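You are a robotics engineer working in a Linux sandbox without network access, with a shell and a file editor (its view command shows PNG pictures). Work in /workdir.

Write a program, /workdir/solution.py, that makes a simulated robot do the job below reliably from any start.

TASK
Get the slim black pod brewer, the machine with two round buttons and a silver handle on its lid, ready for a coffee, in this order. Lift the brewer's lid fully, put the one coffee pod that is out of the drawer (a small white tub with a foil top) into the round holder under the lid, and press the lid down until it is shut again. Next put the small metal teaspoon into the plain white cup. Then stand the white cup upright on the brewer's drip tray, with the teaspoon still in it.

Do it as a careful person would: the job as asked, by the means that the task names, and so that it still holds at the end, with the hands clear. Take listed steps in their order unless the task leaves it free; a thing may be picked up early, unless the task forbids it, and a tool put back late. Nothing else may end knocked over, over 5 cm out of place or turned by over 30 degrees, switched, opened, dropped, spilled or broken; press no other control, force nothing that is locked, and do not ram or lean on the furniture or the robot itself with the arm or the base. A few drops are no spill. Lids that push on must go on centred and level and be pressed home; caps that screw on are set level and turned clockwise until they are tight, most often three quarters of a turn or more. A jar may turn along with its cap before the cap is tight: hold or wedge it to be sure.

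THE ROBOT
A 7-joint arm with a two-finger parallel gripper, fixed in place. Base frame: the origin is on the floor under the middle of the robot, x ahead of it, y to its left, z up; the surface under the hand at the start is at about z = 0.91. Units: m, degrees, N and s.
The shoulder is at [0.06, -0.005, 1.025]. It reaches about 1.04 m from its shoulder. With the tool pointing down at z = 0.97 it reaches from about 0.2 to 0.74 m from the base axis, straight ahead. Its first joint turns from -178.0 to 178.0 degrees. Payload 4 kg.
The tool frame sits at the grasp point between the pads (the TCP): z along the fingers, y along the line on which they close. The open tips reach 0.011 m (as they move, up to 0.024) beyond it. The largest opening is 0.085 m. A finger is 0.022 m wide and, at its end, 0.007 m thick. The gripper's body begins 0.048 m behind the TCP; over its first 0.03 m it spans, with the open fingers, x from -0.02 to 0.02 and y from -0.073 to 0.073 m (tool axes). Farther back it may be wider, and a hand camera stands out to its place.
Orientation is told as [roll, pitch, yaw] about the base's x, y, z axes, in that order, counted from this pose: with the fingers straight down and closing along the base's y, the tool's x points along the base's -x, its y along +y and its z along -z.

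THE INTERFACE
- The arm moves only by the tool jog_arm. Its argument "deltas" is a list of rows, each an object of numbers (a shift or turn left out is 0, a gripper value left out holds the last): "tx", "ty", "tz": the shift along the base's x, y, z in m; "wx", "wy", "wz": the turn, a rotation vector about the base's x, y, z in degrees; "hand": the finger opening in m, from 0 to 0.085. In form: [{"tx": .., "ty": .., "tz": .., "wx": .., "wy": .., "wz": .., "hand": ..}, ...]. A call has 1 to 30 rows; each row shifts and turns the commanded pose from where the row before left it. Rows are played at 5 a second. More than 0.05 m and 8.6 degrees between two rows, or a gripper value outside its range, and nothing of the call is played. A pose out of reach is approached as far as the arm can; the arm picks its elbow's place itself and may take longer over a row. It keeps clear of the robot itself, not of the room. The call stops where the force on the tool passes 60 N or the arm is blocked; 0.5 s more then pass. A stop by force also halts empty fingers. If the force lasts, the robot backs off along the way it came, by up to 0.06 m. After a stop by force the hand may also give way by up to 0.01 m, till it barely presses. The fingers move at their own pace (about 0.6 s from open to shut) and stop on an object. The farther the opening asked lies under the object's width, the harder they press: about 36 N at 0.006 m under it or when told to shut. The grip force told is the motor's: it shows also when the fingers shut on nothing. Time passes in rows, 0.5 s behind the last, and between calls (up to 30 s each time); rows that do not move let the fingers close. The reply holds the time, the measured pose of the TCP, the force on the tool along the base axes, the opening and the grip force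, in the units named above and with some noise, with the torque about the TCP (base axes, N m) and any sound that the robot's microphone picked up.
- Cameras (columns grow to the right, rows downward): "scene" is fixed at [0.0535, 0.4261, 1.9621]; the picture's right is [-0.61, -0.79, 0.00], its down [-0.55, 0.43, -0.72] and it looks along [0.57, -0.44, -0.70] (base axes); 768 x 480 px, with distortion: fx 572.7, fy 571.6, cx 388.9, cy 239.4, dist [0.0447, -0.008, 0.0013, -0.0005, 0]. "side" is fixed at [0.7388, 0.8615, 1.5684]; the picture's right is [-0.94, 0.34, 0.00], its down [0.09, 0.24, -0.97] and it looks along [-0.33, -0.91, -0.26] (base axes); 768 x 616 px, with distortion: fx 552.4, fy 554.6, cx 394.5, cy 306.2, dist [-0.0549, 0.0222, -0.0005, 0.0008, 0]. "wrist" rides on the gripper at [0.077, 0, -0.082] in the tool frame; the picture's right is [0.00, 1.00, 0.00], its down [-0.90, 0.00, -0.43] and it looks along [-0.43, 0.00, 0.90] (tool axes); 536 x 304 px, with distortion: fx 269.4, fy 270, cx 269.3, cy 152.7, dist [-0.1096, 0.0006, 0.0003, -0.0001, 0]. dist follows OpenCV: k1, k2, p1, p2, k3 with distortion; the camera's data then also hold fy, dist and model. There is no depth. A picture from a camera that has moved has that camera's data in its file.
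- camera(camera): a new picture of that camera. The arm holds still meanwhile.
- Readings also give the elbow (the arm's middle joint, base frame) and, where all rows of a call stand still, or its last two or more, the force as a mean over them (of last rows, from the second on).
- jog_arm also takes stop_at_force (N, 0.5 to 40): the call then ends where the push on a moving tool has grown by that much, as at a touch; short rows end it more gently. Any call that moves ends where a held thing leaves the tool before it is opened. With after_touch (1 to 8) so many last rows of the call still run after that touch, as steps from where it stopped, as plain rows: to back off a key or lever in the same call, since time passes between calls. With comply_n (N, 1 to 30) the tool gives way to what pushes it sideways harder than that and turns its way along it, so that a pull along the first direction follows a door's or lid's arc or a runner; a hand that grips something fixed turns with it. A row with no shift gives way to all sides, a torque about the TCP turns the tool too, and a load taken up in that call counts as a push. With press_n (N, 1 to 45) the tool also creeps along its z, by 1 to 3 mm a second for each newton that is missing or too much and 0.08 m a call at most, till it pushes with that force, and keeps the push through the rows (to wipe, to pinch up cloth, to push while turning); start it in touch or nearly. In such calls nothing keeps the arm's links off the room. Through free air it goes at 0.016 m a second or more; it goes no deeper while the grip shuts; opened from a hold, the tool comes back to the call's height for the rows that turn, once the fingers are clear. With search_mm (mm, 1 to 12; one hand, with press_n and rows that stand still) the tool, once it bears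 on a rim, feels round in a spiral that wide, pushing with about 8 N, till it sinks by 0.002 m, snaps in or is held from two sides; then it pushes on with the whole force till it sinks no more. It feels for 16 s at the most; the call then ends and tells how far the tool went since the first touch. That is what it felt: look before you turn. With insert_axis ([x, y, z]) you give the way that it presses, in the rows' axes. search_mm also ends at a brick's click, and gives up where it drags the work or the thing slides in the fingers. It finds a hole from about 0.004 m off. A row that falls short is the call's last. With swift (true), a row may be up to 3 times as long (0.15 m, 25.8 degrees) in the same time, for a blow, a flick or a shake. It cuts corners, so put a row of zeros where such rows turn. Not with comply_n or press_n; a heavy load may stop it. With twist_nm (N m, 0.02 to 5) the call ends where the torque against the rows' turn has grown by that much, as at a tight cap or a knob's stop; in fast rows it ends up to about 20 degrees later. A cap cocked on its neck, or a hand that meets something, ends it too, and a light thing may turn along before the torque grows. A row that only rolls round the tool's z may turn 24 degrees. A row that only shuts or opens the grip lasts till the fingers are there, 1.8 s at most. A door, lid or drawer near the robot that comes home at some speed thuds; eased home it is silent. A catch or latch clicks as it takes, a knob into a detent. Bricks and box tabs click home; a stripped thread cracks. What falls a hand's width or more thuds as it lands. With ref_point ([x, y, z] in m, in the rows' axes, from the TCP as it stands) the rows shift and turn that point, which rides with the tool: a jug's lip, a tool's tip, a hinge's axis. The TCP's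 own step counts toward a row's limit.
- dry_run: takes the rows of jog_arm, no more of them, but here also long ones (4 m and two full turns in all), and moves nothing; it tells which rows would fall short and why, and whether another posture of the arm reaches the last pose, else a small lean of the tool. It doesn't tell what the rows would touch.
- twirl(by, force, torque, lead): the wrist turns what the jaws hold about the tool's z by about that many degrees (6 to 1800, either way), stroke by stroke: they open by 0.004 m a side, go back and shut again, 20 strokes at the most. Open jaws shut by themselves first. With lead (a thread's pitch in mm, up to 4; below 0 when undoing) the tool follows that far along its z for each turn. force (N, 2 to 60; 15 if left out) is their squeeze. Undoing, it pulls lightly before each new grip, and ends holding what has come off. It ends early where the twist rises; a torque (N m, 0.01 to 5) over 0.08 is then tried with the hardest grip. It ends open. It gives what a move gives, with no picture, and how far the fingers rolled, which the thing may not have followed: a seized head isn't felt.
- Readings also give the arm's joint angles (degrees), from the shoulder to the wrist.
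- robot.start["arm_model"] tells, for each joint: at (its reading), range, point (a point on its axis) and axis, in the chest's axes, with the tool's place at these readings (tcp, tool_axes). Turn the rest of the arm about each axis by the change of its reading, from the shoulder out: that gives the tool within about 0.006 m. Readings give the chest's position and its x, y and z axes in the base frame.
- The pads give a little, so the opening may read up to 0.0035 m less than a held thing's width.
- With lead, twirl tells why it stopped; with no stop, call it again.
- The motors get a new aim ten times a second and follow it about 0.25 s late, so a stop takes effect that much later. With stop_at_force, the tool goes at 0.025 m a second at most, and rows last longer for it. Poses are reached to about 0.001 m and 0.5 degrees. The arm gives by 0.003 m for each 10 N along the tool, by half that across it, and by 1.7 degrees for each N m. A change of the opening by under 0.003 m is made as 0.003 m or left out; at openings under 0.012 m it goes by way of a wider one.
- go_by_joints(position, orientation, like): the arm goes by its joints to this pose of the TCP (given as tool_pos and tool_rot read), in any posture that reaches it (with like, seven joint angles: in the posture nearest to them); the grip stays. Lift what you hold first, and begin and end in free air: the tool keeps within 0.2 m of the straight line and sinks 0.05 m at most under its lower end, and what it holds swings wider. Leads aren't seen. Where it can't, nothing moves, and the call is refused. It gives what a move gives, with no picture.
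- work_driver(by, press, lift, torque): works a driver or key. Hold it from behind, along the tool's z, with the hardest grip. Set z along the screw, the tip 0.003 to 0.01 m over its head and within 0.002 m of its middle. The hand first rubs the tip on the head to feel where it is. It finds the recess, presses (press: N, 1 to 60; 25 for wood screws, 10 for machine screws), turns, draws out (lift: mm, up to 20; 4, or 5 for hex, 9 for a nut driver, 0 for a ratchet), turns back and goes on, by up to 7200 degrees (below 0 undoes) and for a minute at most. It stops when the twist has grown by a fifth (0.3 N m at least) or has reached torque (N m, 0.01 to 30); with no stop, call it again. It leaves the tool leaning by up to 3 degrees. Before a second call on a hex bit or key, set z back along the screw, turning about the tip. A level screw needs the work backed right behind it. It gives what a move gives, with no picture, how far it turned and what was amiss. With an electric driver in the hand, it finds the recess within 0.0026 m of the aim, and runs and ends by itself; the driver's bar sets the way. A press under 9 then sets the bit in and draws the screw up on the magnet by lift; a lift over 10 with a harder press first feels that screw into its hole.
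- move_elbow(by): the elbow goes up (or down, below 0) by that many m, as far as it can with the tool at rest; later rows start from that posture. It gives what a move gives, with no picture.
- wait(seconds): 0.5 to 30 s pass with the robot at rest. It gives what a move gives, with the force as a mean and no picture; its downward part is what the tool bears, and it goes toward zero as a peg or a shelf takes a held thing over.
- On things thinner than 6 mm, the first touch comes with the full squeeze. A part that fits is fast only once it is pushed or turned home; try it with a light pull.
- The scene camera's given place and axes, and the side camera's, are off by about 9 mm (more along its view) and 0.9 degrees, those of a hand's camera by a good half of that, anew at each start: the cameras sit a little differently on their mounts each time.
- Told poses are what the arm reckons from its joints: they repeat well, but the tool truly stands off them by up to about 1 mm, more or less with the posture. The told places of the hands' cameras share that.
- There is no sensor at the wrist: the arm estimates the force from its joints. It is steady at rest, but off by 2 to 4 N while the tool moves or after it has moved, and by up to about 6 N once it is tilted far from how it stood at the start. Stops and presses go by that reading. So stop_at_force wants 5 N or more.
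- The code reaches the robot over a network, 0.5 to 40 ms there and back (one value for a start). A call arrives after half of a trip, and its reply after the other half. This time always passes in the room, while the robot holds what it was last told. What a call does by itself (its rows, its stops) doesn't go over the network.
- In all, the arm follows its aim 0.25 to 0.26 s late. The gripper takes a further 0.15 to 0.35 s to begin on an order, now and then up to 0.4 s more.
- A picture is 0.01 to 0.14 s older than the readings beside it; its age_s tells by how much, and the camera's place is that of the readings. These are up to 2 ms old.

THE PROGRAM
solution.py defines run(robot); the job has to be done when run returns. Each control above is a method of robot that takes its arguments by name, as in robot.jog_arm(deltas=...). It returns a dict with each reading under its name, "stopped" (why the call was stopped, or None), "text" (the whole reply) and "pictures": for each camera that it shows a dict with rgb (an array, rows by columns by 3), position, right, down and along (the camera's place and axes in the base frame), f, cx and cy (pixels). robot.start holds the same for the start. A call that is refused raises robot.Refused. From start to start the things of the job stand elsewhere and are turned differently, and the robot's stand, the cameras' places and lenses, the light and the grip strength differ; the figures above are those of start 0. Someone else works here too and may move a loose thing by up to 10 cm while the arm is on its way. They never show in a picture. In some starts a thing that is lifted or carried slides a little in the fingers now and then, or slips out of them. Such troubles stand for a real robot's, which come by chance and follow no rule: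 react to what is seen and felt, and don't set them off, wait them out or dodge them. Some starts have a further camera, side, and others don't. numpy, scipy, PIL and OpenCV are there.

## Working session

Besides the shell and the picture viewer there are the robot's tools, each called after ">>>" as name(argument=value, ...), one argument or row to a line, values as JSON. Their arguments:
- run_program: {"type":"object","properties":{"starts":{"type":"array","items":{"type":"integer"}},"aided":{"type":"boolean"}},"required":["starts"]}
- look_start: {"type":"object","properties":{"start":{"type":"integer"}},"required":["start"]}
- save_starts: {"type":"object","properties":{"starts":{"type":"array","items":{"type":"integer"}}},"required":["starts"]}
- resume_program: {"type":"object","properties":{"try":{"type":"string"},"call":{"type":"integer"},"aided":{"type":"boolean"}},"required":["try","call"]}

Start 0 reads:
time_s: 0.0
tool_pos: [0.4883, -0.0994, 1.129]
tool_rot: [0.1, 0.0, 0.0]
force: [0.0, 0.0, 0.0]
moment: [0.0, 0.0, 0.0]
grip_width: 0.0853
grasp_force: 0.0
joint angles: [-2.0, 17.4, 16.7, 70.8, -5.0, 92.5, -162.2]
elbow: [0.1868, -0.0101, 1.4261]
chest position: [0.0001, -0.0002, 1.0248]
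chest axes: [[1.0, 0.0, 0.0], [0.0, 1.0, 0.0], [0.0, 0.0, 1.0]]
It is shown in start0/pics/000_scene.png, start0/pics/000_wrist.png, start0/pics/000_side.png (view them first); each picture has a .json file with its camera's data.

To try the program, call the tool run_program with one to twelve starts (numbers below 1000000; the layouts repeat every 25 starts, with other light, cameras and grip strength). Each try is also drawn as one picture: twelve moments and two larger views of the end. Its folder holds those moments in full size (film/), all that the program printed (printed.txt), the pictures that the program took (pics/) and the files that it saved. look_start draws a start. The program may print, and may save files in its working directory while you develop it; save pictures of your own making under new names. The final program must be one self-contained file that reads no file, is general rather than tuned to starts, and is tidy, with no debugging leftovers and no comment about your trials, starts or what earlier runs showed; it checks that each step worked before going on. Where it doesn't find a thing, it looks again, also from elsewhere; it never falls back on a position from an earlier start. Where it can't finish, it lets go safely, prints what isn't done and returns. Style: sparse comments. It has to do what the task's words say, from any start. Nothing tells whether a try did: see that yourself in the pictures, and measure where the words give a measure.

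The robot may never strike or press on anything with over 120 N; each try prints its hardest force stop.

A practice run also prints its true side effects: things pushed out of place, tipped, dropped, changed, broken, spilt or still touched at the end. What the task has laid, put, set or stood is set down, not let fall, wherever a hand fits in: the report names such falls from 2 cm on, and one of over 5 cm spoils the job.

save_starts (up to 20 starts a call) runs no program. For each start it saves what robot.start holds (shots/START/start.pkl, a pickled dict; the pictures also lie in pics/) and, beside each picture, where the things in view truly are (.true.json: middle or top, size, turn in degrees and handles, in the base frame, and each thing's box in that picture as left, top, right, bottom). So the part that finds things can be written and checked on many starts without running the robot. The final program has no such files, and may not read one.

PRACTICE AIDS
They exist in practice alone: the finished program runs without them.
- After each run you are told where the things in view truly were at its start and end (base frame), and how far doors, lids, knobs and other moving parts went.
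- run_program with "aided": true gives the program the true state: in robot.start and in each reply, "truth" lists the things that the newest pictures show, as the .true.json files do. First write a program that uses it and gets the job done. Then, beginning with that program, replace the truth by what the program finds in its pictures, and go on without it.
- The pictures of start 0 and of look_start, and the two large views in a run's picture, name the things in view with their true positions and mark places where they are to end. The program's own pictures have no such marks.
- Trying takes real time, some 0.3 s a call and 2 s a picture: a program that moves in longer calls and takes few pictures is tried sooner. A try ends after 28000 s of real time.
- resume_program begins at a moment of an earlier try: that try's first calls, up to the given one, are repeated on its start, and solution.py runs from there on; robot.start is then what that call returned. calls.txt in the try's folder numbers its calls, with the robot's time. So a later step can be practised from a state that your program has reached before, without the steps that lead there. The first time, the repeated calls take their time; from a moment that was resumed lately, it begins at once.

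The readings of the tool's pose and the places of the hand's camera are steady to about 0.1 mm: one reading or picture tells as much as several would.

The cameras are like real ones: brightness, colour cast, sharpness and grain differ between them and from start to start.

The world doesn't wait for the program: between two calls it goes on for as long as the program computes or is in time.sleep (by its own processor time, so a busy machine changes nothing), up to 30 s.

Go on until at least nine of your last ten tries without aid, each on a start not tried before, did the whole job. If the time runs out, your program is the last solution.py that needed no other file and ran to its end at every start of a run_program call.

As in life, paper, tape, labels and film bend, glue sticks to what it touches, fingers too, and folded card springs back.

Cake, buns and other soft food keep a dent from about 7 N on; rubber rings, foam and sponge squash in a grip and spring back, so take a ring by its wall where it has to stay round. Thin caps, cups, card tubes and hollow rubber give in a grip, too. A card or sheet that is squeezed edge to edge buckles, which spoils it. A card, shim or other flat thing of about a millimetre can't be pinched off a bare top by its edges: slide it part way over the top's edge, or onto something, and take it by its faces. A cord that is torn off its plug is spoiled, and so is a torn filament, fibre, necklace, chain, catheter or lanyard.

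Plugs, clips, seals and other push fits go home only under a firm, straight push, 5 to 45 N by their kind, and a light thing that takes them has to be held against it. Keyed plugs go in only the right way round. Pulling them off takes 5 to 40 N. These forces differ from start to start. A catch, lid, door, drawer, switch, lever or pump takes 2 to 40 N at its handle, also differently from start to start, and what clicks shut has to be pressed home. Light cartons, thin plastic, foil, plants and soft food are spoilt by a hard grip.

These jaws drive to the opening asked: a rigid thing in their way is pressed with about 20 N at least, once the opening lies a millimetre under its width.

```bash
cd /workdir; ls -laR . | head -50; cat start0/pics/*.json; nproc; free -g; python3 -c "import cv2, numpy, scipy; print(cv2.__version__, numpy.__version__, scipy.__version__)"; pip list 2>/dev/null
```

```text
.:
total 16
drwxr-xr-x  4 agent agent 4096 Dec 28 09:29 .
drwxr-xr-x 22 root  root  4096 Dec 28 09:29 ..
drwxr-xr-x  2 agent agent 4096 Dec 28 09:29 pics
drwxr-xr-x  3 agent agent 4096 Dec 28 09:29 start0

./pics:
total 8
drwxr-xr-x 2 agent agent 4096 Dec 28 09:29 .
drwxr-xr-x 4 agent agent 4096 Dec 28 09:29 ..

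./start0:
total 12
drwxr-xr-x 3 agent agent 4096 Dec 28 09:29 .
drwxr-xr-x 4 agent agent 4096 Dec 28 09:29 ..
drwxr-xr-x 2 agent agent 4096 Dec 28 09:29 pics

./start0/pics:
total 1568
drwxr-xr-x 2 agent agent   4096 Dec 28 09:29 .
drwxr-xr-x 3 agent agent   4096 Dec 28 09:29 ..
-rw-r--r-- 1 agent agent    276 Jan  1  1970 000_scene.json
-rw-r--r-- 1 agent agent 599497 Jan  1  1970 000_scene.png
-rw-r--r-- 1 agent agent    275 Jan  1  1970 000_side.json
-rw-r--r-- 1 agent agent 766914 Jan  1  1970 000_side.png
-rw-r--r-- 1 agent agent    271 Jan  1  1970 000_wrist.json
-rw-r--r-- 1 agent agent 212869 Jan  1  1970 000_wrist.png
{"position": [0.0535, 0.4261, 1.9621], "right": [-0.6116, -0.7911, 0.0], "down": [-0.5508, 0.4259, -0.7178], "along": [0.5679, -0.439, -0.6963], "f": 572.7, "cx": 388.9, "cy": 239.4, "fy": 571.6, "dist": [0.0447, -0.008, 0.0013, -0.0005, 0], "model": "radial", "age_s": 0.058}{"position": [0.7388, 0.8615, 1.5684], "right": [-0.9398, 0.3417, 0.0], "down": [0.0886, 0.2438, -0.9658], "along": [-0.33, -0.9076, -0.2594], "f": 552.4, "cx": 394.5, "cy": 306.2, "fy": 554.6, "dist": [-0.0549, 0.0222, -0.0005, 0.0008, 0], "model": "radial", "age_s": 0.101}{"position": [0.4112, -0.0992, 1.2105], "right": [-0.0012, 1.0, 0.0008], "down": [0.9029, 0.0008, 0.43], "along": [0.43, 0.0013, -0.9029], "f": 269.4, "cx": 269.3, "cy": 152.7, "fy": 270.0, "dist": [-0.1096, 0.0006, 0.0003, -0.0001, 0], "model": "radial", "age_s": 0.034}2
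               total        used        free      shared  buff/cache   available
Mem:               3           0           3           0           0           3
Swap:              0           0           0
4.12.0 2.3.5 1.16.1
```

View /workdir/start0/pics/000_scene.png

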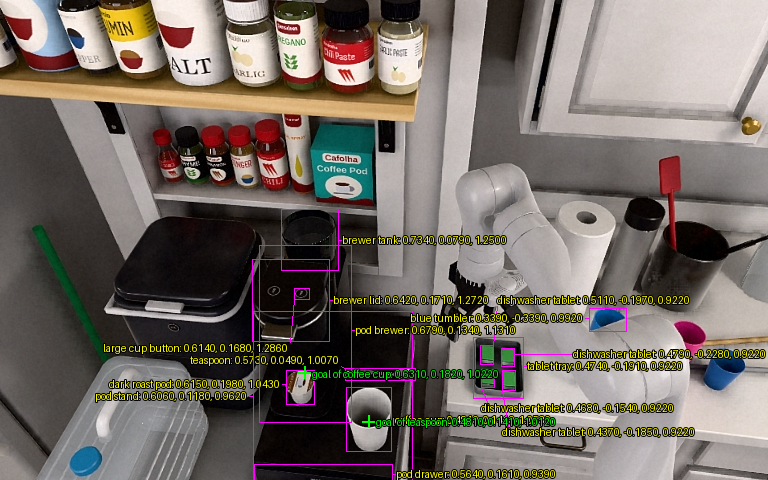

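View /workdir/start0/pics/000_wrist.png

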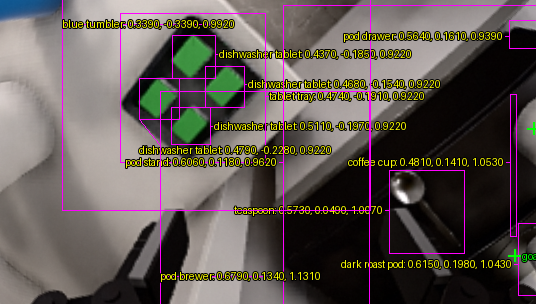

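View /workdir/start0/pics/000_side.png

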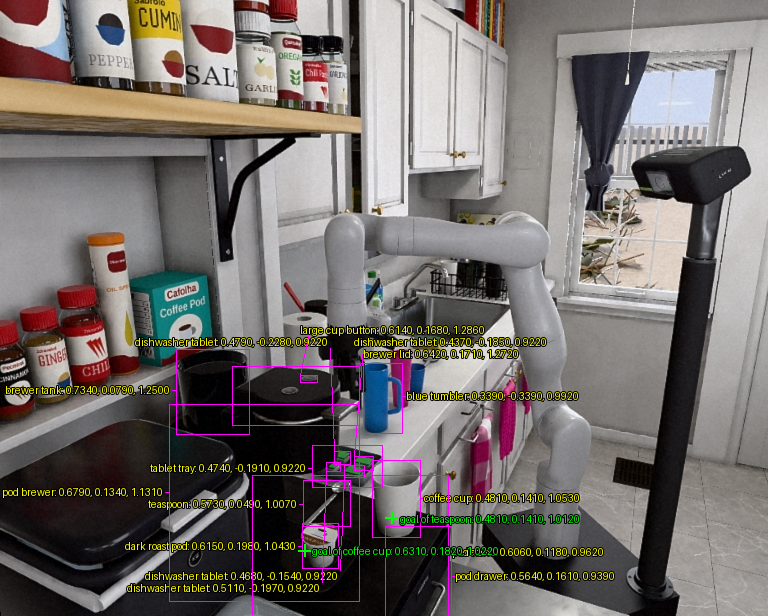

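>>> save_starts(
  starts=[0,1,2,3,4,5,6,7,8,9,10,11,12,13,14,15,16,17,18,19],
)

```text
shots/0: start.pkl, pics/000_scene.true.json, pics/000_wrist.true.json, pics/000_side.true.json
shots/1: start.pkl, pics/000_scene.true.json, pics/000_wrist.true.json, pics/000_side.true.json
shots/2: start.pkl, pics/000_scene.true.json, pics/000_wrist.true.json, pics/000_side.true.json
shots/3: start.pkl, pics/000_scene.true.json, pics/000_wrist.true.json, pics/000_side.true.json
shots/4: start.pkl, pics/000_scene.true.json, pics/000_wrist.true.json, pics/000_side.true.json
shots/5: start.pkl, pics/000_scene.true.json, pics/000_wrist.true.json, pics/000_side.true.json
shots/6: start.pkl, pics/000_scene.true.json, pics/000_wrist.true.json, pics/000_side.true.json
shots/7: start.pkl, pics/000_scene.true.json, pics/000_wrist.true.json, pics/000_side.true.json
shots/8: start.pkl, pics/000_scene.true.json, pics/000_wrist.true.json, pics/000_side.true.json
shots/9: start.pkl, pics/000_scene.true.json, pics/000_wrist.true.json, pics/000_side.true.json
shots/10: start.pkl, pics/000_scene.true.json, pics/000_wrist.true.json, pics/000_side.true.json
shots/11: start.pkl, pics/000_scene.true.json, pics/000_wrist.true.json, pics/000_side.true.json
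shots/12: start.pkl, pics/000_scene.true.json, pics/000_wrist.true.json, pics/000_side.true.json
shots/13: start.pkl, pics/000_scene.true.json, pics/000_wrist.true.json, pics/000_side.true.json
shots/14: start.pkl, pics/000_scene.true.json, pics/000_wrist.true.json, pics/000_side.true.json
shots/15: start.pkl, pics/000_scene.true.json, pics/000_wrist.true.json, pics/000_side.true.json
shots/16: start.pkl, pics/000_scene.true.json, pics/000_wrist.true.json, pics/000_side.true.json
shots/17: start.pkl, pics/000_scene.true.json, pics/000_wrist.true.json, pics/000_side.true.json
shots/18: start.pkl, pics/000_scene.true.json, pics/000_wrist.true.json, pics/000_side.true.json
shots/19: start.pkl, pics/000_scene.true.json, pics/000_wrist.true.json, pics/000_side.true.json
```

>>> save_starts(
  starts=[20,21,22,23,24,25,26,27,28,29,30,31,32,33,34,35,36,37,38,39],
)

```text
shots/20: start.pkl, pics/000_scene.true.json, pics/000_wrist.true.json, pics/000_side.true.json
shots/21: start.pkl, pics/000_scene.true.json, pics/000_wrist.true.json, pics/000_side.true.json
shots/22: start.pkl, pics/000_scene.true.json, pics/000_wrist.true.json, pics/000_side.true.json
shots/23: start.pkl, pics/000_scene.true.json, pics/000_wrist.true.json, pics/000_side.true.json
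shots/24: start.pkl, pics/000_scene.true.json, pics/000_wrist.true.json, pics/000_side.true.json
shots/25: start.pkl, pics/000_scene.true.json, pics/000_wrist.true.json, pics/000_side.true.json
shots/26: start.pkl, pics/000_scene.true.json, pics/000_wrist.true.json, pics/000_side.true.json
shots/27: start.pkl, pics/000_scene.true.json, pics/000_wrist.true.json, pics/000_side.true.json
shots/28: start.pkl, pics/000_scene.true.json, pics/000_wrist.true.json, pics/000_side.true.json
shots/29: start.pkl, pics/000_scene.true.json, pics/000_wrist.true.json, pics/000_side.true.json
shots/30: start.pkl, pics/000_scene.true.json, pics/000_wrist.true.json, pics/000_side.true.json
shots/31: start.pkl, pics/000_scene.true.json, pics/000_wrist.true.json, pics/000_side.true.json
shots/32: start.pkl, pics/000_scene.true.json, pics/000_wrist.true.json, pics/000_side.true.json
shots/33: start.pkl, pics/000_scene.true.json, pics/000_wrist.true.json, pics/000_side.true.json
shots/34: start.pkl, pics/000_scene.true.json, pics/000_wrist.true.json, pics/000_side.true.json
shots/35: start.pkl, pics/000_scene.true.json, pics/000_wrist.true.json, pics/000_side.true.json
shots/36: start.pkl, pics/000_scene.true.json, pics/000_wrist.true.json, pics/000_side.true.json
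shots/37: start.pkl, pics/000_scene.true.json, pics/000_wrist.true.json, pics/000_side.true.json
shots/38: start.pkl, pics/000_scene.true.json, pics/000_wrist.true.json, pics/000_side.true.json
shots/39: start.pkl, pics/000_scene.true.json, pics/000_wrist.true.json, pics/000_side.true.json
```

```bash
cd /workdir; ls -R shots/0; cat shots/0/pics/000_scene.true.json; echo; python3 -c "
import pickle
d=pickle.load(open('shots/0/start.pkl','rb'))
for k,v in d.items():
    if k=='pictures':
        for c,p in v.items():
            print(c,{a:(b if a!='rgb' else b.shape) for a,b in p.items()})
    else: print(k,repr(v))
"
```

```text
shots/0:
pics
start.pkl

shots/0/pics:
000_scene.json
000_scene.png
000_scene.true.json
000_side.json
000_side.png
000_side.true.json
000_wrist.json
000_wrist.png
000_wrist.true.json
{"time_s": 0.0, "things": [{"name": "brewer lid", "centre": [0.642, 0.171, 1.272], "handles": [[0.583, 0.23, 1.265]], "moves": "turns", "axis": [0.71, 0.71, 0.0], "pivot": [0.682, 0.131, 1.289], "now": 0.0, "shut_open": [0.0, 80.0], "box": [252, 259, 329, 341]}, {"name": "dark roast pod", "centre": [0.615, 0.198, 1.043], "size": [0.043, 0.041, 0.044], "yaw": 135.0, "tilt": 0, "foot_top_z": [1.021, 1.065], "box": [286, 370, 314, 404]}, {"name": "teaspoon", "centre": [0.573, 0.049, 1.007], "size": [0.018, 0.135, 0.005], "yaw": 135.0, "tilt": 0, "foot_top_z": [1.005, 1.01], "box": [345, 368, 415, 380]}, {"name": "coffee cup", "centre": [0.481, 0.141, 1.053], "size": [0.076, 0.074, 0.095], "yaw": 135.0, "tilt": 0, "foot_top_z": [1.005, 1.1], "box": [346, 387, 391, 451]}, {"name": "brewer's drip tray", "top": [0.631, 0.182, 1.022], "size": [0.11, 0.1], "yaw": 135.0}, {"name": "dishwasher tablet", "centre": [0.468, -0.154, 0.922], "size": [0.036, 0.026, 0.017], "yaw": 135.0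, "tilt": 0, "foot_top_z": [0.914, 0.931], "box": [481, 369, 494, 387]}, {"name": "dishwasher tablet", "centre": [0.511, -0.197, 0.922], "size": [0.036, 0.026, 0.017], "yaw": 135.0, "tilt": 0, "foot_top_z": [0.914, 0.931], "box": [480, 345, 493, 364]}, {"name": "dishwasher tablet", "centre": [0.437, -0.185, 0.922], "size": [0.036, 0.026, 0.017], "yaw": 135.0, "tilt": 0, "foot_top_z": [0.914, 0.931], "box": [502, 370, 515, 390]}, {"name": "tablet tray", "centre": [0.474, -0.191, 0.922], "size": [0.13, 0.1, 0.025], "yaw": 135.0, "tilt": 0, "foot_top_z": [0.91, 0.935], "box": [473, 337, 523, 398]}, {"name": "dishwasher tablet", "centre": [0.479, -0.228, 0.922], "size": [0.036, 0.026, 0.017], "yaw": 135.0, "tilt": 0, "foot_top_z": [0.914, 0.931], "box": [501, 348, 514, 366]}, {"name": "pod stand", "centre": [0.606, 0.118, 0.962], "size": [0.245, 0.35, 0.085], "yaw": -135.0, "tilt": 0, "foot_top_z": [0.92, 1.005], "box": [253, 311, 412, 482]}, {"name": "pod brewer", "centre": [0.679, 0.134, 1.131], "size": [0.115, 0.265, 0.252], "yaw": -135.0, "tilt": 0, "foot_top_z": [1.005, 1.257], "box": [259, 245, 351, 422]}, {"name": "blue tumbler", "centre": [0.339, -0.339, 0.992], "size": [0.103, 0.062, 0.165], "yaw": 135.0, "tilt": 0, "foot_top_z": [0.91, 1.075], "handles": [[0.308, -0.308, 1.005]], "box": [589, 308, 626, 331]}, {"name": "brewer tank", "centre": [0.734, 0.079, 1.25], "size": [0.096, 0.096, 0.09], "yaw": -135.0, "tilt": 0, "foot_top_z": [1.205, 1.295], "box": [281, 209, 338, 270]}, {"name": "pod drawer", "centre": [0.564, 0.161, 0.939], "handles": [[0.462, 0.263, 0.95]], "moves": "slides", "axis": [-0.71, 0.71, 0.0], "now": 0.0, "shut_open": [0.0, 0.25], "box": [254, 464, 392, 482]}, {"name": "large cup button", "centre": [0.614, 0.168, 1.286], "handles": [[0.614, 0.168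, 1.288]], "moves": "slides", "axis": [0.0, 0.0, -1.0], "now": -0.0, "shut_open": [0.0, 0.002], "box": [294, 288, 309, 299]}]}
stopped None
text 'time_s: 0.0\ntool_pos: [0.4883, -0.0994, 1.129]\ntool_rot: [0.1, 0.0, 0.0]\nforce: [0.0, 0.0, 0.0]\nmoment: [0.0, 0.0, 0.0]\ngrip_width: 0.0853\ngrasp_force: 0.0\njoint angles: [-2.0, 17.4, 16.7, 70.8, -5.0, 92.5, -162.2]\nelbow: [0.1868, -0.0101, 1.4261]\nchest position: [0.0001, -0.0002, 1.0248]\nchest axes: [[1.0, 0.0, 0.0], [0.0, 1.0, 0.0], [0.0, 0.0, 1.0]]'
time_s 0.0
tool_pos [0.4883, -0.0994, 1.129]
tool_rot [0.1, 0.0, 0.0]
force [0.0, 0.0, 0.0]
moment [0.0, 0.0, 0.0]
grip_width 0.0853
grasp_force 0.0
joint angles [-2.0, 17.4, 16.7, 70.8, -5.0, 92.5, -162.2]
elbow [0.1868, -0.0101, 1.4261]
chest position [0.0001, -0.0002, 1.0248]
chest axes [[1.0, 0.0, 0.0], [0.0, 1.0, 0.0], [0.0, 0.0, 1.0]]
scene {'position': array([0.0535, 0.4261, 1.9621]), 'right': array([-0.6116, -0.7911,  0.    ]), 'down': array([-0.5508,  0.4259, -0.7178]), 'along': array([ 0.5679, -0.439 , -0.6963]), 'f': 572.7, 'cx': 388.9, 'cy': 239.4, 'fy': 571.6, 'dist': array([ 0.0447, -0.008 ,  0.0013, -0.0005,  0.    ]), 'model': 'radial', 'age_s': 0.058, 'rgb': (480, 768, 3)}
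wrist {'position': array([ 0.4112, -0.0992,  1.2105]), 'right': array([-1.2e-03,  1.0e+00,  8.0e-04]), 'down': array([9.029e-01, 8.000e-04, 4.300e-01]), 'along': array([ 0.43  ,  0.0013, -0.9029]), 'f': 269.4, 'cx': 269.3, 'cy': 152.7, 'fy': 270.0, 'dist': array([-1.096e-01,  6.000e-04,  3.000e-04, -1.000e-04,  0.000e+00]), 'model': 'radial', 'age_s': 0.034, 'rgb': (304, 536, 3)}
side {'position': array([0.7388, 0.8615, 1.5684]), 'right': array([-0.9398,  0.3417,  0.    ]), 'down': array([ 0.0886,  0.2438, -0.9658]), 'along': array([-0.33  , -0.9076, -0.2594]), 'f': 552.4, 'cx': 394.5, 'cy': 306.2, 'fy': 554.6, 'dist': array([-0.0549,  0.0222, -0.0005,  0.0008,  0.    ]), 'model': 'radial', 'age_s': 0.101, 'rgb': (616, 768, 3)}
arm_model {'at': [-1.99, 17.41, 16.73, 70.83, -4.98, 92.51, -162.17], 'range': [[-175.0, 175.0], [-126.0, 126.0], [-175.0, 175.0], [2.0, 145.0], [-175.0, 175.0], [-117.0, 117.0], [-175.0, 175.0]], 'point': [[0.06, 0.0, -0.1284], [0.0598, -0.0054, 0.0], [0.1225, -0.0139, 0.2007], [0.1874, -0.0101, 0.4009], [0.3876, -0.0676, 0.4093], [0.4884, -0.0998, 0.4138], [0.4883, -0.0995, 0.2463]], 'axis': [[0.0, 0.0, 1.0], [0.0347, 0.9994, 0.0], [-0.299, 0.0104, -0.9542], [0.3078, 0.9475, -0.0861], [-0.9513, 0.3052, -0.0426], [0.3055, 0.9522, 0.0006], [0.0009, -0.0009, 1.0]], 'slides': [False, False, False, False, False, False, False], 'tcp': [0.4882, -0.0994, 0.1043], 'tool_axes': [[-1.0, -0.0007, 0.0009], [-0.0007, 1.0, 0.0009], [-0.0009, 0.0009, -1.0]]}
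```

```bash
cd /workdir; cat > tab.py <<'E'
import json,pickle,glob,os
for s in range(40):
    d=pickle.load(open(f'shots/{s}/start.pkl','rb'))
    th={}
    for f in glob.glob(f'shots/{s}/pics/*.true.json'):
        for t in json.load(open(f))['things']: th[t['name']]=t
    print(s,'tool',d['tool_pos'],d['tool_rot'],list(d['pictures']), d['pictures']['scene']['position'], d['chest position'])
    for n in th:
        if 'dishwasher' in n or 'tablet' in n: continue
        t=th[n]
        print('   ',n,{k:v for k,v in t.items() if k not in('name','box','moves','now','shut_open','tilt')})
E
python3 tab.py | head -150
```

```text
0 tool [0.4883, -0.0994, 1.129] [0.1, 0.0, 0.0] ['scene', 'wrist', 'side'] [0.0535 0.4261 1.9621] [0.0001, -0.0002, 1.0248]
    brewer lid {'centre': [0.642, 0.171, 1.272], 'handles': [[0.583, 0.23, 1.265]], 'axis': [0.71, 0.71, 0.0], 'pivot': [0.682, 0.131, 1.289]}
    dark roast pod {'centre': [0.615, 0.198, 1.043], 'size': [0.043, 0.041, 0.044], 'yaw': 135.0, 'foot_top_z': [1.021, 1.065]}
    teaspoon {'centre': [0.573, 0.049, 1.007], 'size': [0.018, 0.135, 0.005], 'yaw': 135.0, 'foot_top_z': [1.005, 1.01]}
    coffee cup {'centre': [0.481, 0.141, 1.053], 'size': [0.076, 0.074, 0.095], 'yaw': 135.0, 'foot_top_z': [1.005, 1.1]}
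    brewer's drip tray {'top': [0.631, 0.182, 1.022], 'size': [0.11, 0.1], 'yaw': 135.0}
    pod stand {'centre': [0.606, 0.118, 0.962], 'size': [0.245, 0.35, 0.085], 'yaw': -135.0, 'foot_top_z': [0.92, 1.005]}
    pod brewer {'centre': [0.679, 0.134, 1.131], 'size': [0.115, 0.265, 0.252], 'yaw': -135.0, 'foot_top_z': [1.005, 1.257]}
    blue tumbler {'centre': [0.339, -0.339, 0.992], 'size': [0.103, 0.062, 0.165], 'yaw': 135.0, 'foot_top_z': [0.91, 1.075], 'handles': [[0.308, -0.308, 1.005]]}
    brewer tank {'centre': [0.734, 0.079, 1.25], 'size': [0.096, 0.096, 0.09], 'yaw': -135.0, 'foot_top_z': [1.205, 1.295]}
    pod drawer {'centre': [0.564, 0.161, 0.939], 'handles': [[0.462, 0.263, 0.95]], 'axis': [-0.71, 0.71, 0.0]}
    large cup button {'centre': [0.614, 0.168, 1.286], 'handles': [[0.614, 0.168, 1.288]], 'axis': [0.0, 0.0, -1.0]}
1 tool [0.478, -0.1393, 1.1294] [0.0, 0.0, 0.0] ['scene', 'wrist', 'side'] [0.0941 0.3828 2.0089] [-0.0, 0.0, 1.0246]
    brewer lid {'centre': [0.571, 0.1, 1.272], 'handles': [[0.513, 0.159, 1.265]], 'axis': [0.71, 0.71, 0.0], 'pivot': [0.612, 0.06, 1.289]}
    dark roast pod {'centre': [0.544, 0.127, 1.043], 'size': [0.043, 0.041, 0.044], 'yaw': 135.0, 'foot_top_z': [1.021, 1.065]}
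    teaspoon {'centre': [0.502, -0.021, 1.007], 'size': [0.018, 0.135, 0.005], 'yaw': 135.0, 'foot_top_z': [1.005, 1.01]}
    coffee cup {'centre': [0.41, 0.071, 1.053], 'size': [0.076, 0.074, 0.095], 'yaw': 135.0, 'foot_top_z': [1.005, 1.1]}
    brewer's drip tray {'top': [0.56, 0.112, 1.022], 'size': [0.11, 0.1], 'yaw': 135.0}
    pod brewer {'centre': [0.608, 0.064, 1.131], 'size': [0.115, 0.265, 0.252], 'yaw': -135.0, 'foot_top_z': [1.005, 1.257]}
    pod stand {'centre': [0.536, 0.048, 0.962], 'size': [0.245, 0.35, 0.085], 'yaw': -135.0, 'foot_top_z': [0.92, 1.005]}
    brewer tank {'centre': [0.663, 0.008, 1.25], 'size': [0.096, 0.096, 0.09], 'yaw': -135.0, 'foot_top_z': [1.205, 1.295]}
    large cup button {'centre': [0.543, 0.098, 1.286], 'handles': [[0.543, 0.098, 1.288]], 'axis': [0.0, 0.0, -1.0]}
    pod drawer {'centre': [0.493, 0.09, 0.939], 'handles': [[0.391, 0.192, 0.95]], 'axis': [-0.71, 0.71, 0.0]}
    coffee pod box {'centre': [0.727, -0.122, 1.332], 'size': [0.11, 0.085, 0.12], 'yaw': -135.0, 'foot_top_z': [1.272, 1.392]}
2 tool [0.4894, 0.0859, 1.1299] [0.0, -0.1, 0.0] ['scene', 'wrist', 'side'] [-0.2181  0.4602  1.9126] [-0.0, -0.0001, 1.0249]
    brewer lid {'centre': [0.483, 0.425, 1.272], 'handles': [[0.4, 0.425, 1.265]], 'axis': [0.0, 1.0, 0.0], 'pivot': [0.54, 0.425, 1.289]}
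    dark roast pod {'centre': [0.445, 0.425, 1.043], 'size': [0.043, 0.041, 0.044], 'yaw': -180.0, 'foot_top_z': [1.021, 1.065]}
    teaspoon {'centre': [0.52, 0.29, 1.007], 'size': [0.018, 0.135, 0.005], 'yaw': -180.0, 'foot_top_z': [1.005, 1.01]}
    coffee cup {'centre': [0.39, 0.29, 1.053], 'size': [0.076, 0.074, 0.095], 'yaw': 180.0, 'foot_top_z': [1.005, 1.1]}
    brewer's drip tray {'top': [0.467, 0.425, 1.022], 'size': [0.11, 0.1], 'yaw': 180.0}
    blue tumbler {'centre': [0.629, -0.15, 0.992], 'size': [0.103, 0.062, 0.165], 'yaw': 180.0, 'foot_top_z': [0.91, 1.075], 'handles': [[0.585, -0.15, 1.005]]}
    pod stand {'centre': [0.495, 0.363, 0.962], 'size': [0.245, 0.35, 0.085], 'yaw': -90.0, 'foot_top_z': [0.92, 1.005]}
    pod drawer {'centre': [0.435, 0.362, 0.939], 'handles': [[0.291, 0.363, 0.95]], 'axis': [-1.0, 0.0, 0.0]}
    pod brewer {'centre': [0.535, 0.425, 1.131], 'size': [0.115, 0.265, 0.252], 'yaw': -90.0, 'foot_top_z': [1.005, 1.257]}
    large cup button {'centre': [0.465, 0.403, 1.286], 'handles': [[0.465, 0.403, 1.288]], 'axis': [0.0, 0.0, -1.0]}
    brewer tank {'centre': [0.613, 0.425, 1.25], 'size': [0.096, 0.096, 0.09], 'yaw': -90.0, 'foot_top_z': [1.205, 1.295]}
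3 tool [0.4886, -0.1005, 1.1295] [0.0, -0.1, 0.0] ['scene', 'wrist', 'side'] [0.0318 0.628  1.7884] [0.0, -0.0, 1.0247]
    brewer lid {'centre': [0.642, 0.171, 1.272], 'handles': [[0.583, 0.23, 1.265]], 'axis': [0.71, 0.71, 0.0], 'pivot': [0.682, 0.131, 1.289]}
    dark roast pod {'centre': [0.615, 0.198, 1.043], 'size': [0.043, 0.041, 0.044], 'yaw': 135.0, 'foot_top_z': [1.021, 1.065]}
    teaspoon {'centre': [0.573, 0.049, 1.007], 'size': [0.018, 0.135, 0.005], 'yaw': 135.0, 'foot_top_z': [1.005, 1.01]}
    coffee cup {'centre': [0.481, 0.141, 1.053], 'size': [0.076, 0.074, 0.095], 'yaw': 135.0, 'foot_top_z': [1.005, 1.1]}
    brewer's drip tray {'top': [0.631, 0.182, 1.022], 'size': [0.11, 0.1], 'yaw': 135.0}
    pod stand {'centre': [0.606, 0.118, 0.962], 'size': [0.245, 0.35, 0.085], 'yaw': -135.0, 'foot_top_z': [0.92, 1.005]}
    pod brewer {'centre': [0.679, 0.134, 1.131], 'size': [0.115, 0.265, 0.252], 'yaw': -135.0, 'foot_top_z': [1.005, 1.257]}
    blue tumbler {'centre': [0.339, -0.339, 0.992], 'size': [0.103, 0.062, 0.165], 'yaw': 135.0, 'foot_top_z': [0.91, 1.075], 'handles': [[0.308, -0.308, 1.005]]}
    brewer tank {'centre': [0.734, 0.079, 1.25], 'size': [0.096, 0.096, 0.09], 'yaw': -135.0, 'foot_top_z': [1.205, 1.295]}
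    pod drawer {'centre': [0.564, 0.161, 0.939], 'handles': [[0.462, 0.263, 0.95]], 'axis': [-0.71, 0.71, 0.0]}
    large cup button {'centre': [0.614, 0.168, 1.286], 'handles': [[0.614, 0.168, 1.288]], 'axis': [0.0, 0.0, -1.0]}
4 tool [0.478, -0.1395, 1.1297] [0.0, -0.1, 0.0] ['scene', 'wrist', 'side'] [0.2303 0.6587 1.8468] [0.0, 0.0002, 1.0247]
    brewer lid {'centre': [0.571, 0.1, 1.272], 'handles': [[0.513, 0.159, 1.265]], 'axis': [0.71, 0.71, 0.0], 'pivot': [0.612, 0.06, 1.289]}
    dark roast pod {'centre': [0.544, 0.127, 1.043], 'size': [0.043, 0.041, 0.044], 'yaw': 135.0, 'foot_top_z': [1.021, 1.065]}
    teaspoon {'centre': [0.502, -0.021, 1.007], 'size': [0.018, 0.135, 0.005], 'yaw': 135.0, 'foot_top_z': [1.005, 1.01]}
    coffee cup {'centre': [0.41, 0.071, 1.053], 'size': [0.076, 0.074, 0.095], 'yaw': 135.0, 'foot_top_z': [1.005, 1.1]}
    brewer's drip tray {'top': [0.56, 0.112, 1.022], 'size': [0.11, 0.1], 'yaw': 135.0}
    pod brewer {'centre': [0.608, 0.064, 1.131], 'size': [0.115, 0.265, 0.252], 'yaw': -135.0, 'foot_top_z': [1.005, 1.257]}
    pod stand {'centre': [0.536, 0.048, 0.962], 'size': [0.245, 0.35, 0.085], 'yaw': -135.0, 'foot_top_z': [0.92, 1.005]}
    brewer tank {'centre': [0.663, 0.008, 1.25], 'size': [0.096, 0.096, 0.09], 'yaw': -135.0, 'foot_top_z': [1.205, 1.295]}
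    large cup button {'centre': [0.543, 0.098, 1.286], 'handles': [[0.543, 0.098, 1.288]], 'axis': [0.0, 0.0, -1.0]}
    pod drawer {'centre': [0.493, 0.09, 0.939], 'handles': [[0.391, 0.192, 0.95]], 'axis': [-0.71, 0.71, 0.0]}
    coffee pod box {'centre': [0.727, -0.122, 1.332], 'size': [0.11, 0.085, 0.12], 'yaw': -135.0, 'foot_top_z': [1.272, 1.392]}
5 tool [0.4893, 0.086, 1.1299] [0.0, -0.1, 0.0] ['scene', 'wrist', 'side'] [-0.0411  0.5911  2.0016] [0.0, 0.0, 1.025]
    brewer lid {'centre': [0.483, 0.425, 1.272], 'handles': [[0.4, 0.425, 1.265]], 'axis': [0.0, 1.0, 0.0], 'pivot': [0.54, 0.425, 1.289]}
    dark roast pod {'centre': [0.445, 0.425, 1.043], 'size': [0.043, 0.041, 0.044], 'yaw': -180.0, 'foot_top_z': [1.021, 1.065]}
    teaspoon {'centre': [0.52, 0.29, 1.007], 'size': [0.018, 0.135, 0.005], 'yaw': -180.0, 'foot_top_z': [1.005, 1.01]}
    coffee cup {'centre': [0.39, 0.29, 1.053], 'size': [0.076, 0.074, 0.095], 'yaw': 180.0, 'foot_top_z': [1.005, 1.1]}
    brewer's drip tray {'top': [0.467, 0.425, 1.022], 'size': [0.11, 0.1], 'yaw': 180.0}
    blue tumbler {'centre': [0.629, -0.15, 0.992], 'size': [0.103, 0.062, 0.165], 'yaw': 180.0, 'foot_top_z': [0.91, 1.075], 'handles': [[0.585, -0.15, 1.005]]}
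    pod stand {'centre': [0.495, 0.363, 0.962], 'size': [0.245, 0.35, 0.085], 'yaw': -90.0, 'foot_top_z': [0.92, 1.005]}
    pod drawer {'centre': [0.435, 0.362, 0.939], 'handles': [[0.291, 0.363, 0.95]], 'axis': [-1.0, 0.0, 0.0]}
    pod brewer {'centre': [0.535, 0.425, 1.131], 'size': [0.115, 0.265, 0.252], 'yaw': -90.0, 'foot_top_z': [1.005, 1.257]}
    large cup button {'centre': [0.465, 0.403, 1.286], 'handles': [[0.465, 0.403, 1.288]], 'axis': [0.0, 0.0, -1.0]}
    brewer tank {'centre': [0.613, 0.425, 1.25], 'size': [0.096, 0.096, 0.09], 'yaw': -90.0, 'foot_top_z': [1.205, 1.295]}
6 tool [0.4883, -0.0999, 1.1293] [0.0, 0.0, 0.0] ['scene', 'wrist', 'side'] [0.0108 0.6427 2.2651] [0.0, 0.0001, 1.0247]
    brewer lid {'centre': [0.642, 0.171, 1.272], 'handles': [[0.583, 0.23, 1.265]], 'axis': [0.71, 0.71, 0.0], 'pivot': [0.682, 0.131, 1.289]}
    dark roast pod {'centre': [0.615, 0.198, 1.043], 'size': [0.043, 0.041, 0.044], 'yaw': 135.0, 'foot_top_z': [1.021, 1.065]}
    teaspoon {'centre': [0.573, 0.049, 1.007], 'size': [0.018, 0.135, 0.005], 'yaw': 135.0, 'foot_top_z': [1.005, 1.01]}
    coffee cup {'centre': [0.481, 0.141, 1.053], 'size': [0.076, 0.074, 0.095], 'yaw': 135.0, 'foot_top_z': [1.005, 1.1]}
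    brewer's drip tray {'top': [0.631, 0.182, 1.022], 'size': [0.11, 0.1], 'yaw': 135.0}
    pod stand {'centre': [0.606, 0.118, 0.962], 'size': [0.245, 0.35, 0.085], 'yaw': -135.0, 'foot_top_z': [0.92, 1.005]}
    pod brewer {'centre': [0.679, 0.134, 1.131], 'size': [0.115, 0.265, 0.252], 'yaw': -135.0, 'foot_top_z': [1.005, 1.257]}
    blue tumbler {'centre': [0.339, -0.339, 0.992], 'size': [0.103, 0.062, 0.165], 'yaw': 135.0, 'foot_top_z': [0.91, 1.075], 'handles': [[0.308, -0.308, 1.005]]}
    brewer tank {'centre': [0.734, 0.079, 1.25], 'size': [0.096, 0.096, 0.09], 'yaw': -135.0, 'foot_top_z': [1.205, 1.295]}
    pod drawer {'centre': [0.564, 0.161, 0.939], 'handles': [[0.462, 0.263, 0.95]], 'axis': [-0.71, 0.71, 0.0]}
    large cup button {'centre': [0.614, 0.168, 1.286], 'handles': [[0.614, 0.168, 1.288]], 'axis': [0.0, 0.0, -1.0]}
7 tool [0.4777, -0.1399, 1.1293] [0.0, 0.0, 0.0] ['scene', 'wrist', 'side'] [0.105  0.582  1.8701] [0.0, 0.0002, 1.0247]
    brewer lid {'centre': [0.571, 0.1, 1.272], 'handles': [[0.513, 0.159, 1.265]], 'axis': [0.71, 0.71, 0.0], 'pivot': [0.612, 0.06, 1.289]}
    dark roast pod {'centre': [0.544, 0.127, 1.043], 'size': [0.043, 0.041, 0.044], 'yaw': 135.0, 'foot_top_z': [1.021, 1.065]}
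    teaspoon {'centre': [0.502, -0.021, 1.007], 'size': [0.018, 0.135, 0.005], 'yaw': 135.0, 'foot_top_z': [1.005, 1.01]}
    coffee cup {'centre': [0.41, 0.071, 1.053], 'size': [0.076, 0.074, 0.095], 'yaw': 135.0, 'foot_top_z': [1.005, 1.1]}
    brewer's drip tray {'top': [0.56, 0.112, 1.022], 'size': [0.11, 0.1], 'yaw': 135.0}
    pod brewer {'centre': [0.608, 0.064, 1.131], 'size': [0.115, 0.265, 0.252], 'yaw': -135.0, 'foot_top_z': [1.005, 1.257]}
    pod stand {'centre': [0.536, 0.048, 0.962], 'size': [0.245, 0.35, 0.085], 'yaw': -135.0, 'foot_top_z': [0.92, 1.005]}
    brewer tank {'centre': [0.663, 0.008, 1.25], 'size': [0.096, 0.096, 0.09], 'yaw': -135.0, 'foot_top_z': [1.205, 1.295]}
    large cup button {'centre': [0.543, 0.098, 1.286], 'handles': [[0.543, 0.098, 1.288]], 'axis': [0.0, 0.0, -1.0]}
    pod drawer {'centre': [0.493, 0.09, 0.939], 'handles': [[0.391, 0.192, 0.95]], 'axis': [-0.71, 0.71, 0.0]}
    coffee pod box {'centre': [0.727, -0.122, 1.332], 'size': [0.11, 0.085, 0.12], 'yaw': -135.0, 'foot_top_z': [1.272, 1.392]}
8 tool [0.4897, 0.0858, 1.1296] [0.1, -0.1, 0.0] ['scene', 'wrist', 'side'] [-0.2438  0.529   1.8581] [0.0, -0.0, 1.0247]
    brewer lid {'centre': [0.483, 0.425, 1.272], 'handles': [[0.4, 0.425, 1.265]], 'axis': [0.0, 1.0, 0.0], 'pivot': [0.54, 0.425, 1.289]}
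    dark roast pod {'centre': [0.445, 0.425, 1.043], 'size': [0.043, 0.041, 0.044], 'yaw': -180.0, 'foot_top_z': [1.021, 1.065]}
    teaspoon {'centre': [0.52, 0.29, 1.007], 'size': [0.018, 0.135, 0.005], 'yaw': -180.0, 'foot_top_z': [1.005, 1.01]}
    coffee cup {'centre': [0.39, 0.29, 1.053], 'size': [0.076, 0.074, 0.095], 'yaw': 180.0, 'foot_top_z': [1.005, 1.1]}
    brewer's drip tray {'top': [0.467, 0.425, 1.022], 'size': [0.11, 0.1], 'yaw': 180.0}
    blue tumbler {'centre': [0.629, -0.15, 0.992], 'size': [0.103, 0.062, 0.165], 'yaw': 180.0, 'foot_top_z': [0.91, 1.075], 'handles': [[0.585, -0.15, 1.005]]}
    pod stand {'centre': [0.495, 0.363, 0.962], 'size': [0.245, 0.35, 0.085], 'yaw': -90.0, 'foot_top_z': [0.92, 1.005]}
    pod drawer {'centre': [0.435, 0.362, 0.939], 'handles': [[0.291, 0.363, 0.95]], 'axis': [-1.0, 0.0, 0.0]}
    pod brewer {'centre': [0.535, 0.425, 1.131], 'size': [0.115, 0.265, 0.252], 'yaw': -90.0, 'foot_top_z': [1.005, 1.257]}
    large cup button {'centre': [0.465, 0.403, 1.286], 'handles': [[0.465, 0.403, 1.288]], 'axis': [0.0, 0.0, -1.0]}
    brewer tank {'centre': [0.613, 0.425, 1.25], 'size': [0.096, 0.096, 0.09], 'yaw': -90.0, 'foot_top_z': [1.205, 1.295]}
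9 tool [0.4882, -0.1001, 1.1294] [0.0, 0.0, 0.0] ['scene', 'wrist', 'side'] [0.4591 0.8343 1.7311] [-0.0, 0.0001, 1.0249]
    brewer lid {'centre': [0.642, 0.171, 1.272], 'handles': [[0.583, 0.23, 1.265]], 'axis': [0.71, 0.71, 0.0], 'pivot': [0.682, 0.131, 1.289]}
    dark roast pod {'centre': [0.615, 0.198, 1.043], 'size': [0.043, 0.041, 0.044], 'yaw': 135.0, 'foot_top_z': [1.021, 1.065]}
    teaspoon {'centre': [0.573, 0.049, 1.007], 'size': [0.018, 0.135, 0.005], 'yaw': 135.0, 'foot_top_z': [1.005, 1.01]}
    coffee cup {'centre': [0.481, 0.141, 1.053], 'size': [0.076, 0.074, 0.095], 'yaw': 135.0, 'foot_top_z': [1.005, 1.1]}
    brewer's drip tray {'top': [0.631, 0.182, 1.022], 'size': [0.11, 0.1], 'yaw': 135.0}
    pod stand {'centre': [0.606, 0.118, 0.962], 'size': [0.245, 0.35, 0.085], 'yaw': -135.0, 'foot_top_z': [0.92, 1.005]}
    pod brewer {'centre': [0.679, 0.134, 1.131], 'size': [0.115, 0.265, 0.252], 'yaw': -135.0, 'foot_top_z': [1.005, 1.257]}
    blue tumbler {'centre': [0.339, -0.339, 0.992], 'size': [0.103, 0.062, 0.165], 'yaw': 135.0, 'foot_top_z': [0.91, 1.075], 'handles': [[0.308, -0.308, 1.005]]}
    brewer tank {'centre': [0.734, 0.079, 1.25], 'size': [0.096, 0.096, 0.09], 'yaw': -135.0, 'foot_top_z': [1.205, 1.295]}
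    pod drawer {'centre': [0.564, 0.161, 0.939], 'handles': [[0.462, 0.263, 0.95]], 'axis': [-0.71, 0.71, 0.0]}
    large cup button {'centre': [0.614, 0.168, 1.286], 'handles': [[0.614, 0.168, 1.288]], 'axis': [0.0, 0.0, -1.0]}
10 tool [0.4783, -0.1395, 1.1294] [0.0, 0.0, 0.0] ['scene', 'wrist', 'side'] [0.1591 0.6289 1.8499] [-0.0, 0.0003, 1.0248]
    brewer lid {'centre': [0.571, 0.1, 1.272], 'handles': [[0.513, 0.159, 1.265]], 'axis': [0.71, 0.71, 0.0], 'pivot': [0.612, 0.06, 1.289]}
    dark roast pod {'centre': [0.544, 0.127, 1.043], 'size': [0.043, 0.041, 0.044], 'yaw': 135.0, 'foot_top_z': [1.021, 1.065]}
    teaspoon {'centre': [0.502, -0.021, 1.007], 'size': [0.018, 0.135, 0.005], 'yaw': 135.0, 'foot_top_z': [1.005, 1.01]}
    coffee cup {'centre': [0.41, 0.071, 1.053], 'size': [0.076, 0.074, 0.095], 'yaw': 135.0, 'foot_top_z': [1.005, 1.1]}
    brewer's drip tray {'top': [0.56, 0.112, 1.022], 'size': [0.11, 0.1], 'yaw': 135.0}
    pod brewer {'centre': [0.608, 0.064, 1.131], 'size': [0.115, 0.265, 0.252], 'yaw': -135.0, 'foot_top_z': [1.005, 1.257]}
    pod stand {'centre': [0.536, 0.048, 0.962], 'size': [0.245, 0.35, 0.085], 'yaw': -135.0, 'foot_top_z': [0.92, 1.005]}
    brewer tank {'centre': [0.663, 0.008, 1.25], 'size': [0.096, 0.096, 0.09], 'yaw': -135.0, 'foot_top_z': [1.205, 1.295]}
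    large cup button {'centre': [0.543, 0.098, 1.286], 'handles': [[0.543, 0.098, 1.288]], 'axis': [0.0, 0.0, -1.0]}
    pod drawer {'centre': [0.493, 0.09, 0.939], 'handles': [[0.391, 0.192, 0.95]], 'axis': [-0.71, 0.71, 0.0]}
    coffee pod box {'centre': [0.727, -0.122, 1.332], 'size': [0.11, 0.085, 0.12], 'yaw': -135.0, 'foot_top_z': [1.272, 1.392]}
11 tool [0.4893, 0.0856, 1.1297] [0.0, -0.1, 0.0] ['scene', 'wrist', 'side'] [-0.1212  0.3219  2.0191] [-0.0001, 0.0, 1.0247]
    brewer lid {'centre': [0.483, 0.425, 1.272], 'handles': [[0.4, 0.425, 1.265]], 'axis': [0.0, 1.0, 0.0], 'pivot': [0.54, 0.425, 1.289]}
    dark roast pod {'centre': [0.445, 0.425, 1.043], 'size': [0.043, 0.041, 0.044], 'yaw': -180.0, 'foot_top_z': [1.021, 1.065]}
    teaspoon {'centre': [0.52, 0.29, 1.007], 'size': [0.018, 0.135, 0.005], 'yaw': -180.0, 'foot_top_z': [1.005, 1.01]}
    coffee cup {'centre': [0.39, 0.29, 1.053], 'size': [0.076, 0.074, 0.095], 'yaw': 180.0, 'foot_top_z': [1.005, 1.1]}
    brewer's drip tray {'top': [0.467, 0.425, 1.022], 'size': [0.11, 0.1], 'yaw': 180.0}
    decaf pod {'centre': [0.37, 0.292, 0.95], 'size': [0.043, 0.041, 0.044], 'yaw': -100.0, 'foot_top_z': [0.928, 0.972]}
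    blue tumbler {'centre': [0.629, -0.15, 0.992], 'size': [0.103, 0.062, 0.165], 'yaw': 180.0, 'foot_top_z': [0.91, 1.075], 'handles': [[0.585, -0.15, 1.005]]}
    pod stand {'centre': [0.495, 0.363, 0.962], 'size': [0.245, 0.35, 0.085], 'yaw': -90.0, 'foot_top_z': [0.92, 1.005]}
    pod drawer {'centre': [0.435, 0.362, 0.939], 'handles': [[0.291, 0.363, 0.95]], 'axis': [-1.0, 0.0, 0.0]}
    pod brewer {'centre': [0.535, 0.425, 1.131], 'size': [0.115, 0.265, 0.252], 'yaw': -90.0, 'foot_top_z': [1.005, 1.257]}
    hazelnut pod {'centre': [0.37, 0.362, 0.95], 'size': [0.043, 0.041, 0.044], 'yaw': -140.0, 'foot_top_z': [0.928, 0.972]}
12 tool [0.4888, -0.1003, 1.1291] [0.0, 0.0, 0.0] ['scene', 'wrist', 'side'] [0.2886 0.6363 1.9395] [0.0001, 0.0, 1.0248]
    brewer lid {'centre': [0.642, 0.171, 1.272], 'handles': [[0.583, 0.23, 1.265]], 'axis': [0.71, 0.71, 0.0], 'pivot': [0.682, 0.131, 1.289]}
    dark roast pod {'centre': [0.615, 0.198, 1.043], 'size': [0.043, 0.041, 0.044], 'yaw': 135.0, 'foot_top_z': [1.021, 1.065]}
    teaspoon {'centre': [0.573, 0.049, 1.007], 'size': [0.018, 0.135, 0.005], 'yaw': 135.0, 'foot_top_z': [1.005, 1.01]}
    coffee cup {'centre': [0.481, 0.141, 1.053], 'size': [0.076, 0.074, 0.095], 'yaw': 135.0, 'foot_top_z': [1.005, 1.1]}
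    brewer's drip tray {'top': [0.631, 0.182, 1.022], 'size': [0.11, 0.1], 'yaw': 135.0}Traceback (most recent call last):
  File "/workdir/tab.py", line 11, in <module>
    print('   ',n,{k:v for k,v in t.items() if k not in('name','box','moves','now','shut_open','tilt')})
    ~~~~~^^^^^^^^^^^^^^^^^^^^^^^^^^^^^^^^^^^^^^^^^^^^^^^^^^^^^^^^^^^^^^^^^^^^^^^^^^^^^^^^^^^^^^^^^^^^^^^
BrokenPipeError: [Errno 32] Broken pipe
```

```bash
cd /workdir; cat > mont.py <<'E'
import cv2,sys,numpy as np
def mont(files,out,cols=3,scale=1.0,labels=None):
    ims=[cv2.imread(f) if isinstance(f,str) else f for f in files]
    ims=[cv2.resize(i,None,fx=scale,fy=scale,interpolation=cv2.INTER_AREA if scale<1 else cv2.INTER_CUBIC) for i in ims]
    h=max(i.shape[0] for i in ims);w=max(i.shape[1] for i in ims)
    rows=(len(ims)+cols-1)//cols
    M=np.zeros((rows*h,cols*w,3),np.uint8)
    for k,i in enumerate(ims):
        r,c=divmod(k,cols);M[r*h:r*h+i.shape[0],c*w:c*w+i.shape[1]]=i
        if labels is not None: cv2.putText(M,str(labels[k]),(c*w+3,r*h+16),0,0.5,(0,255,255),1)
    cv2.imwrite(out,M)
E
mkdir -p v; python3 -c "
from mont import *
mont([f'shots/{s}/pics/000_scene.png' for s in range(6)],'v/a.png',2,1,range(6))
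mont([f'shots/{s}/pics/000_scene.png' for s in range(6,12)],'v/b.png',2,1,range(6,12))
"
```

```text
(no output)
```

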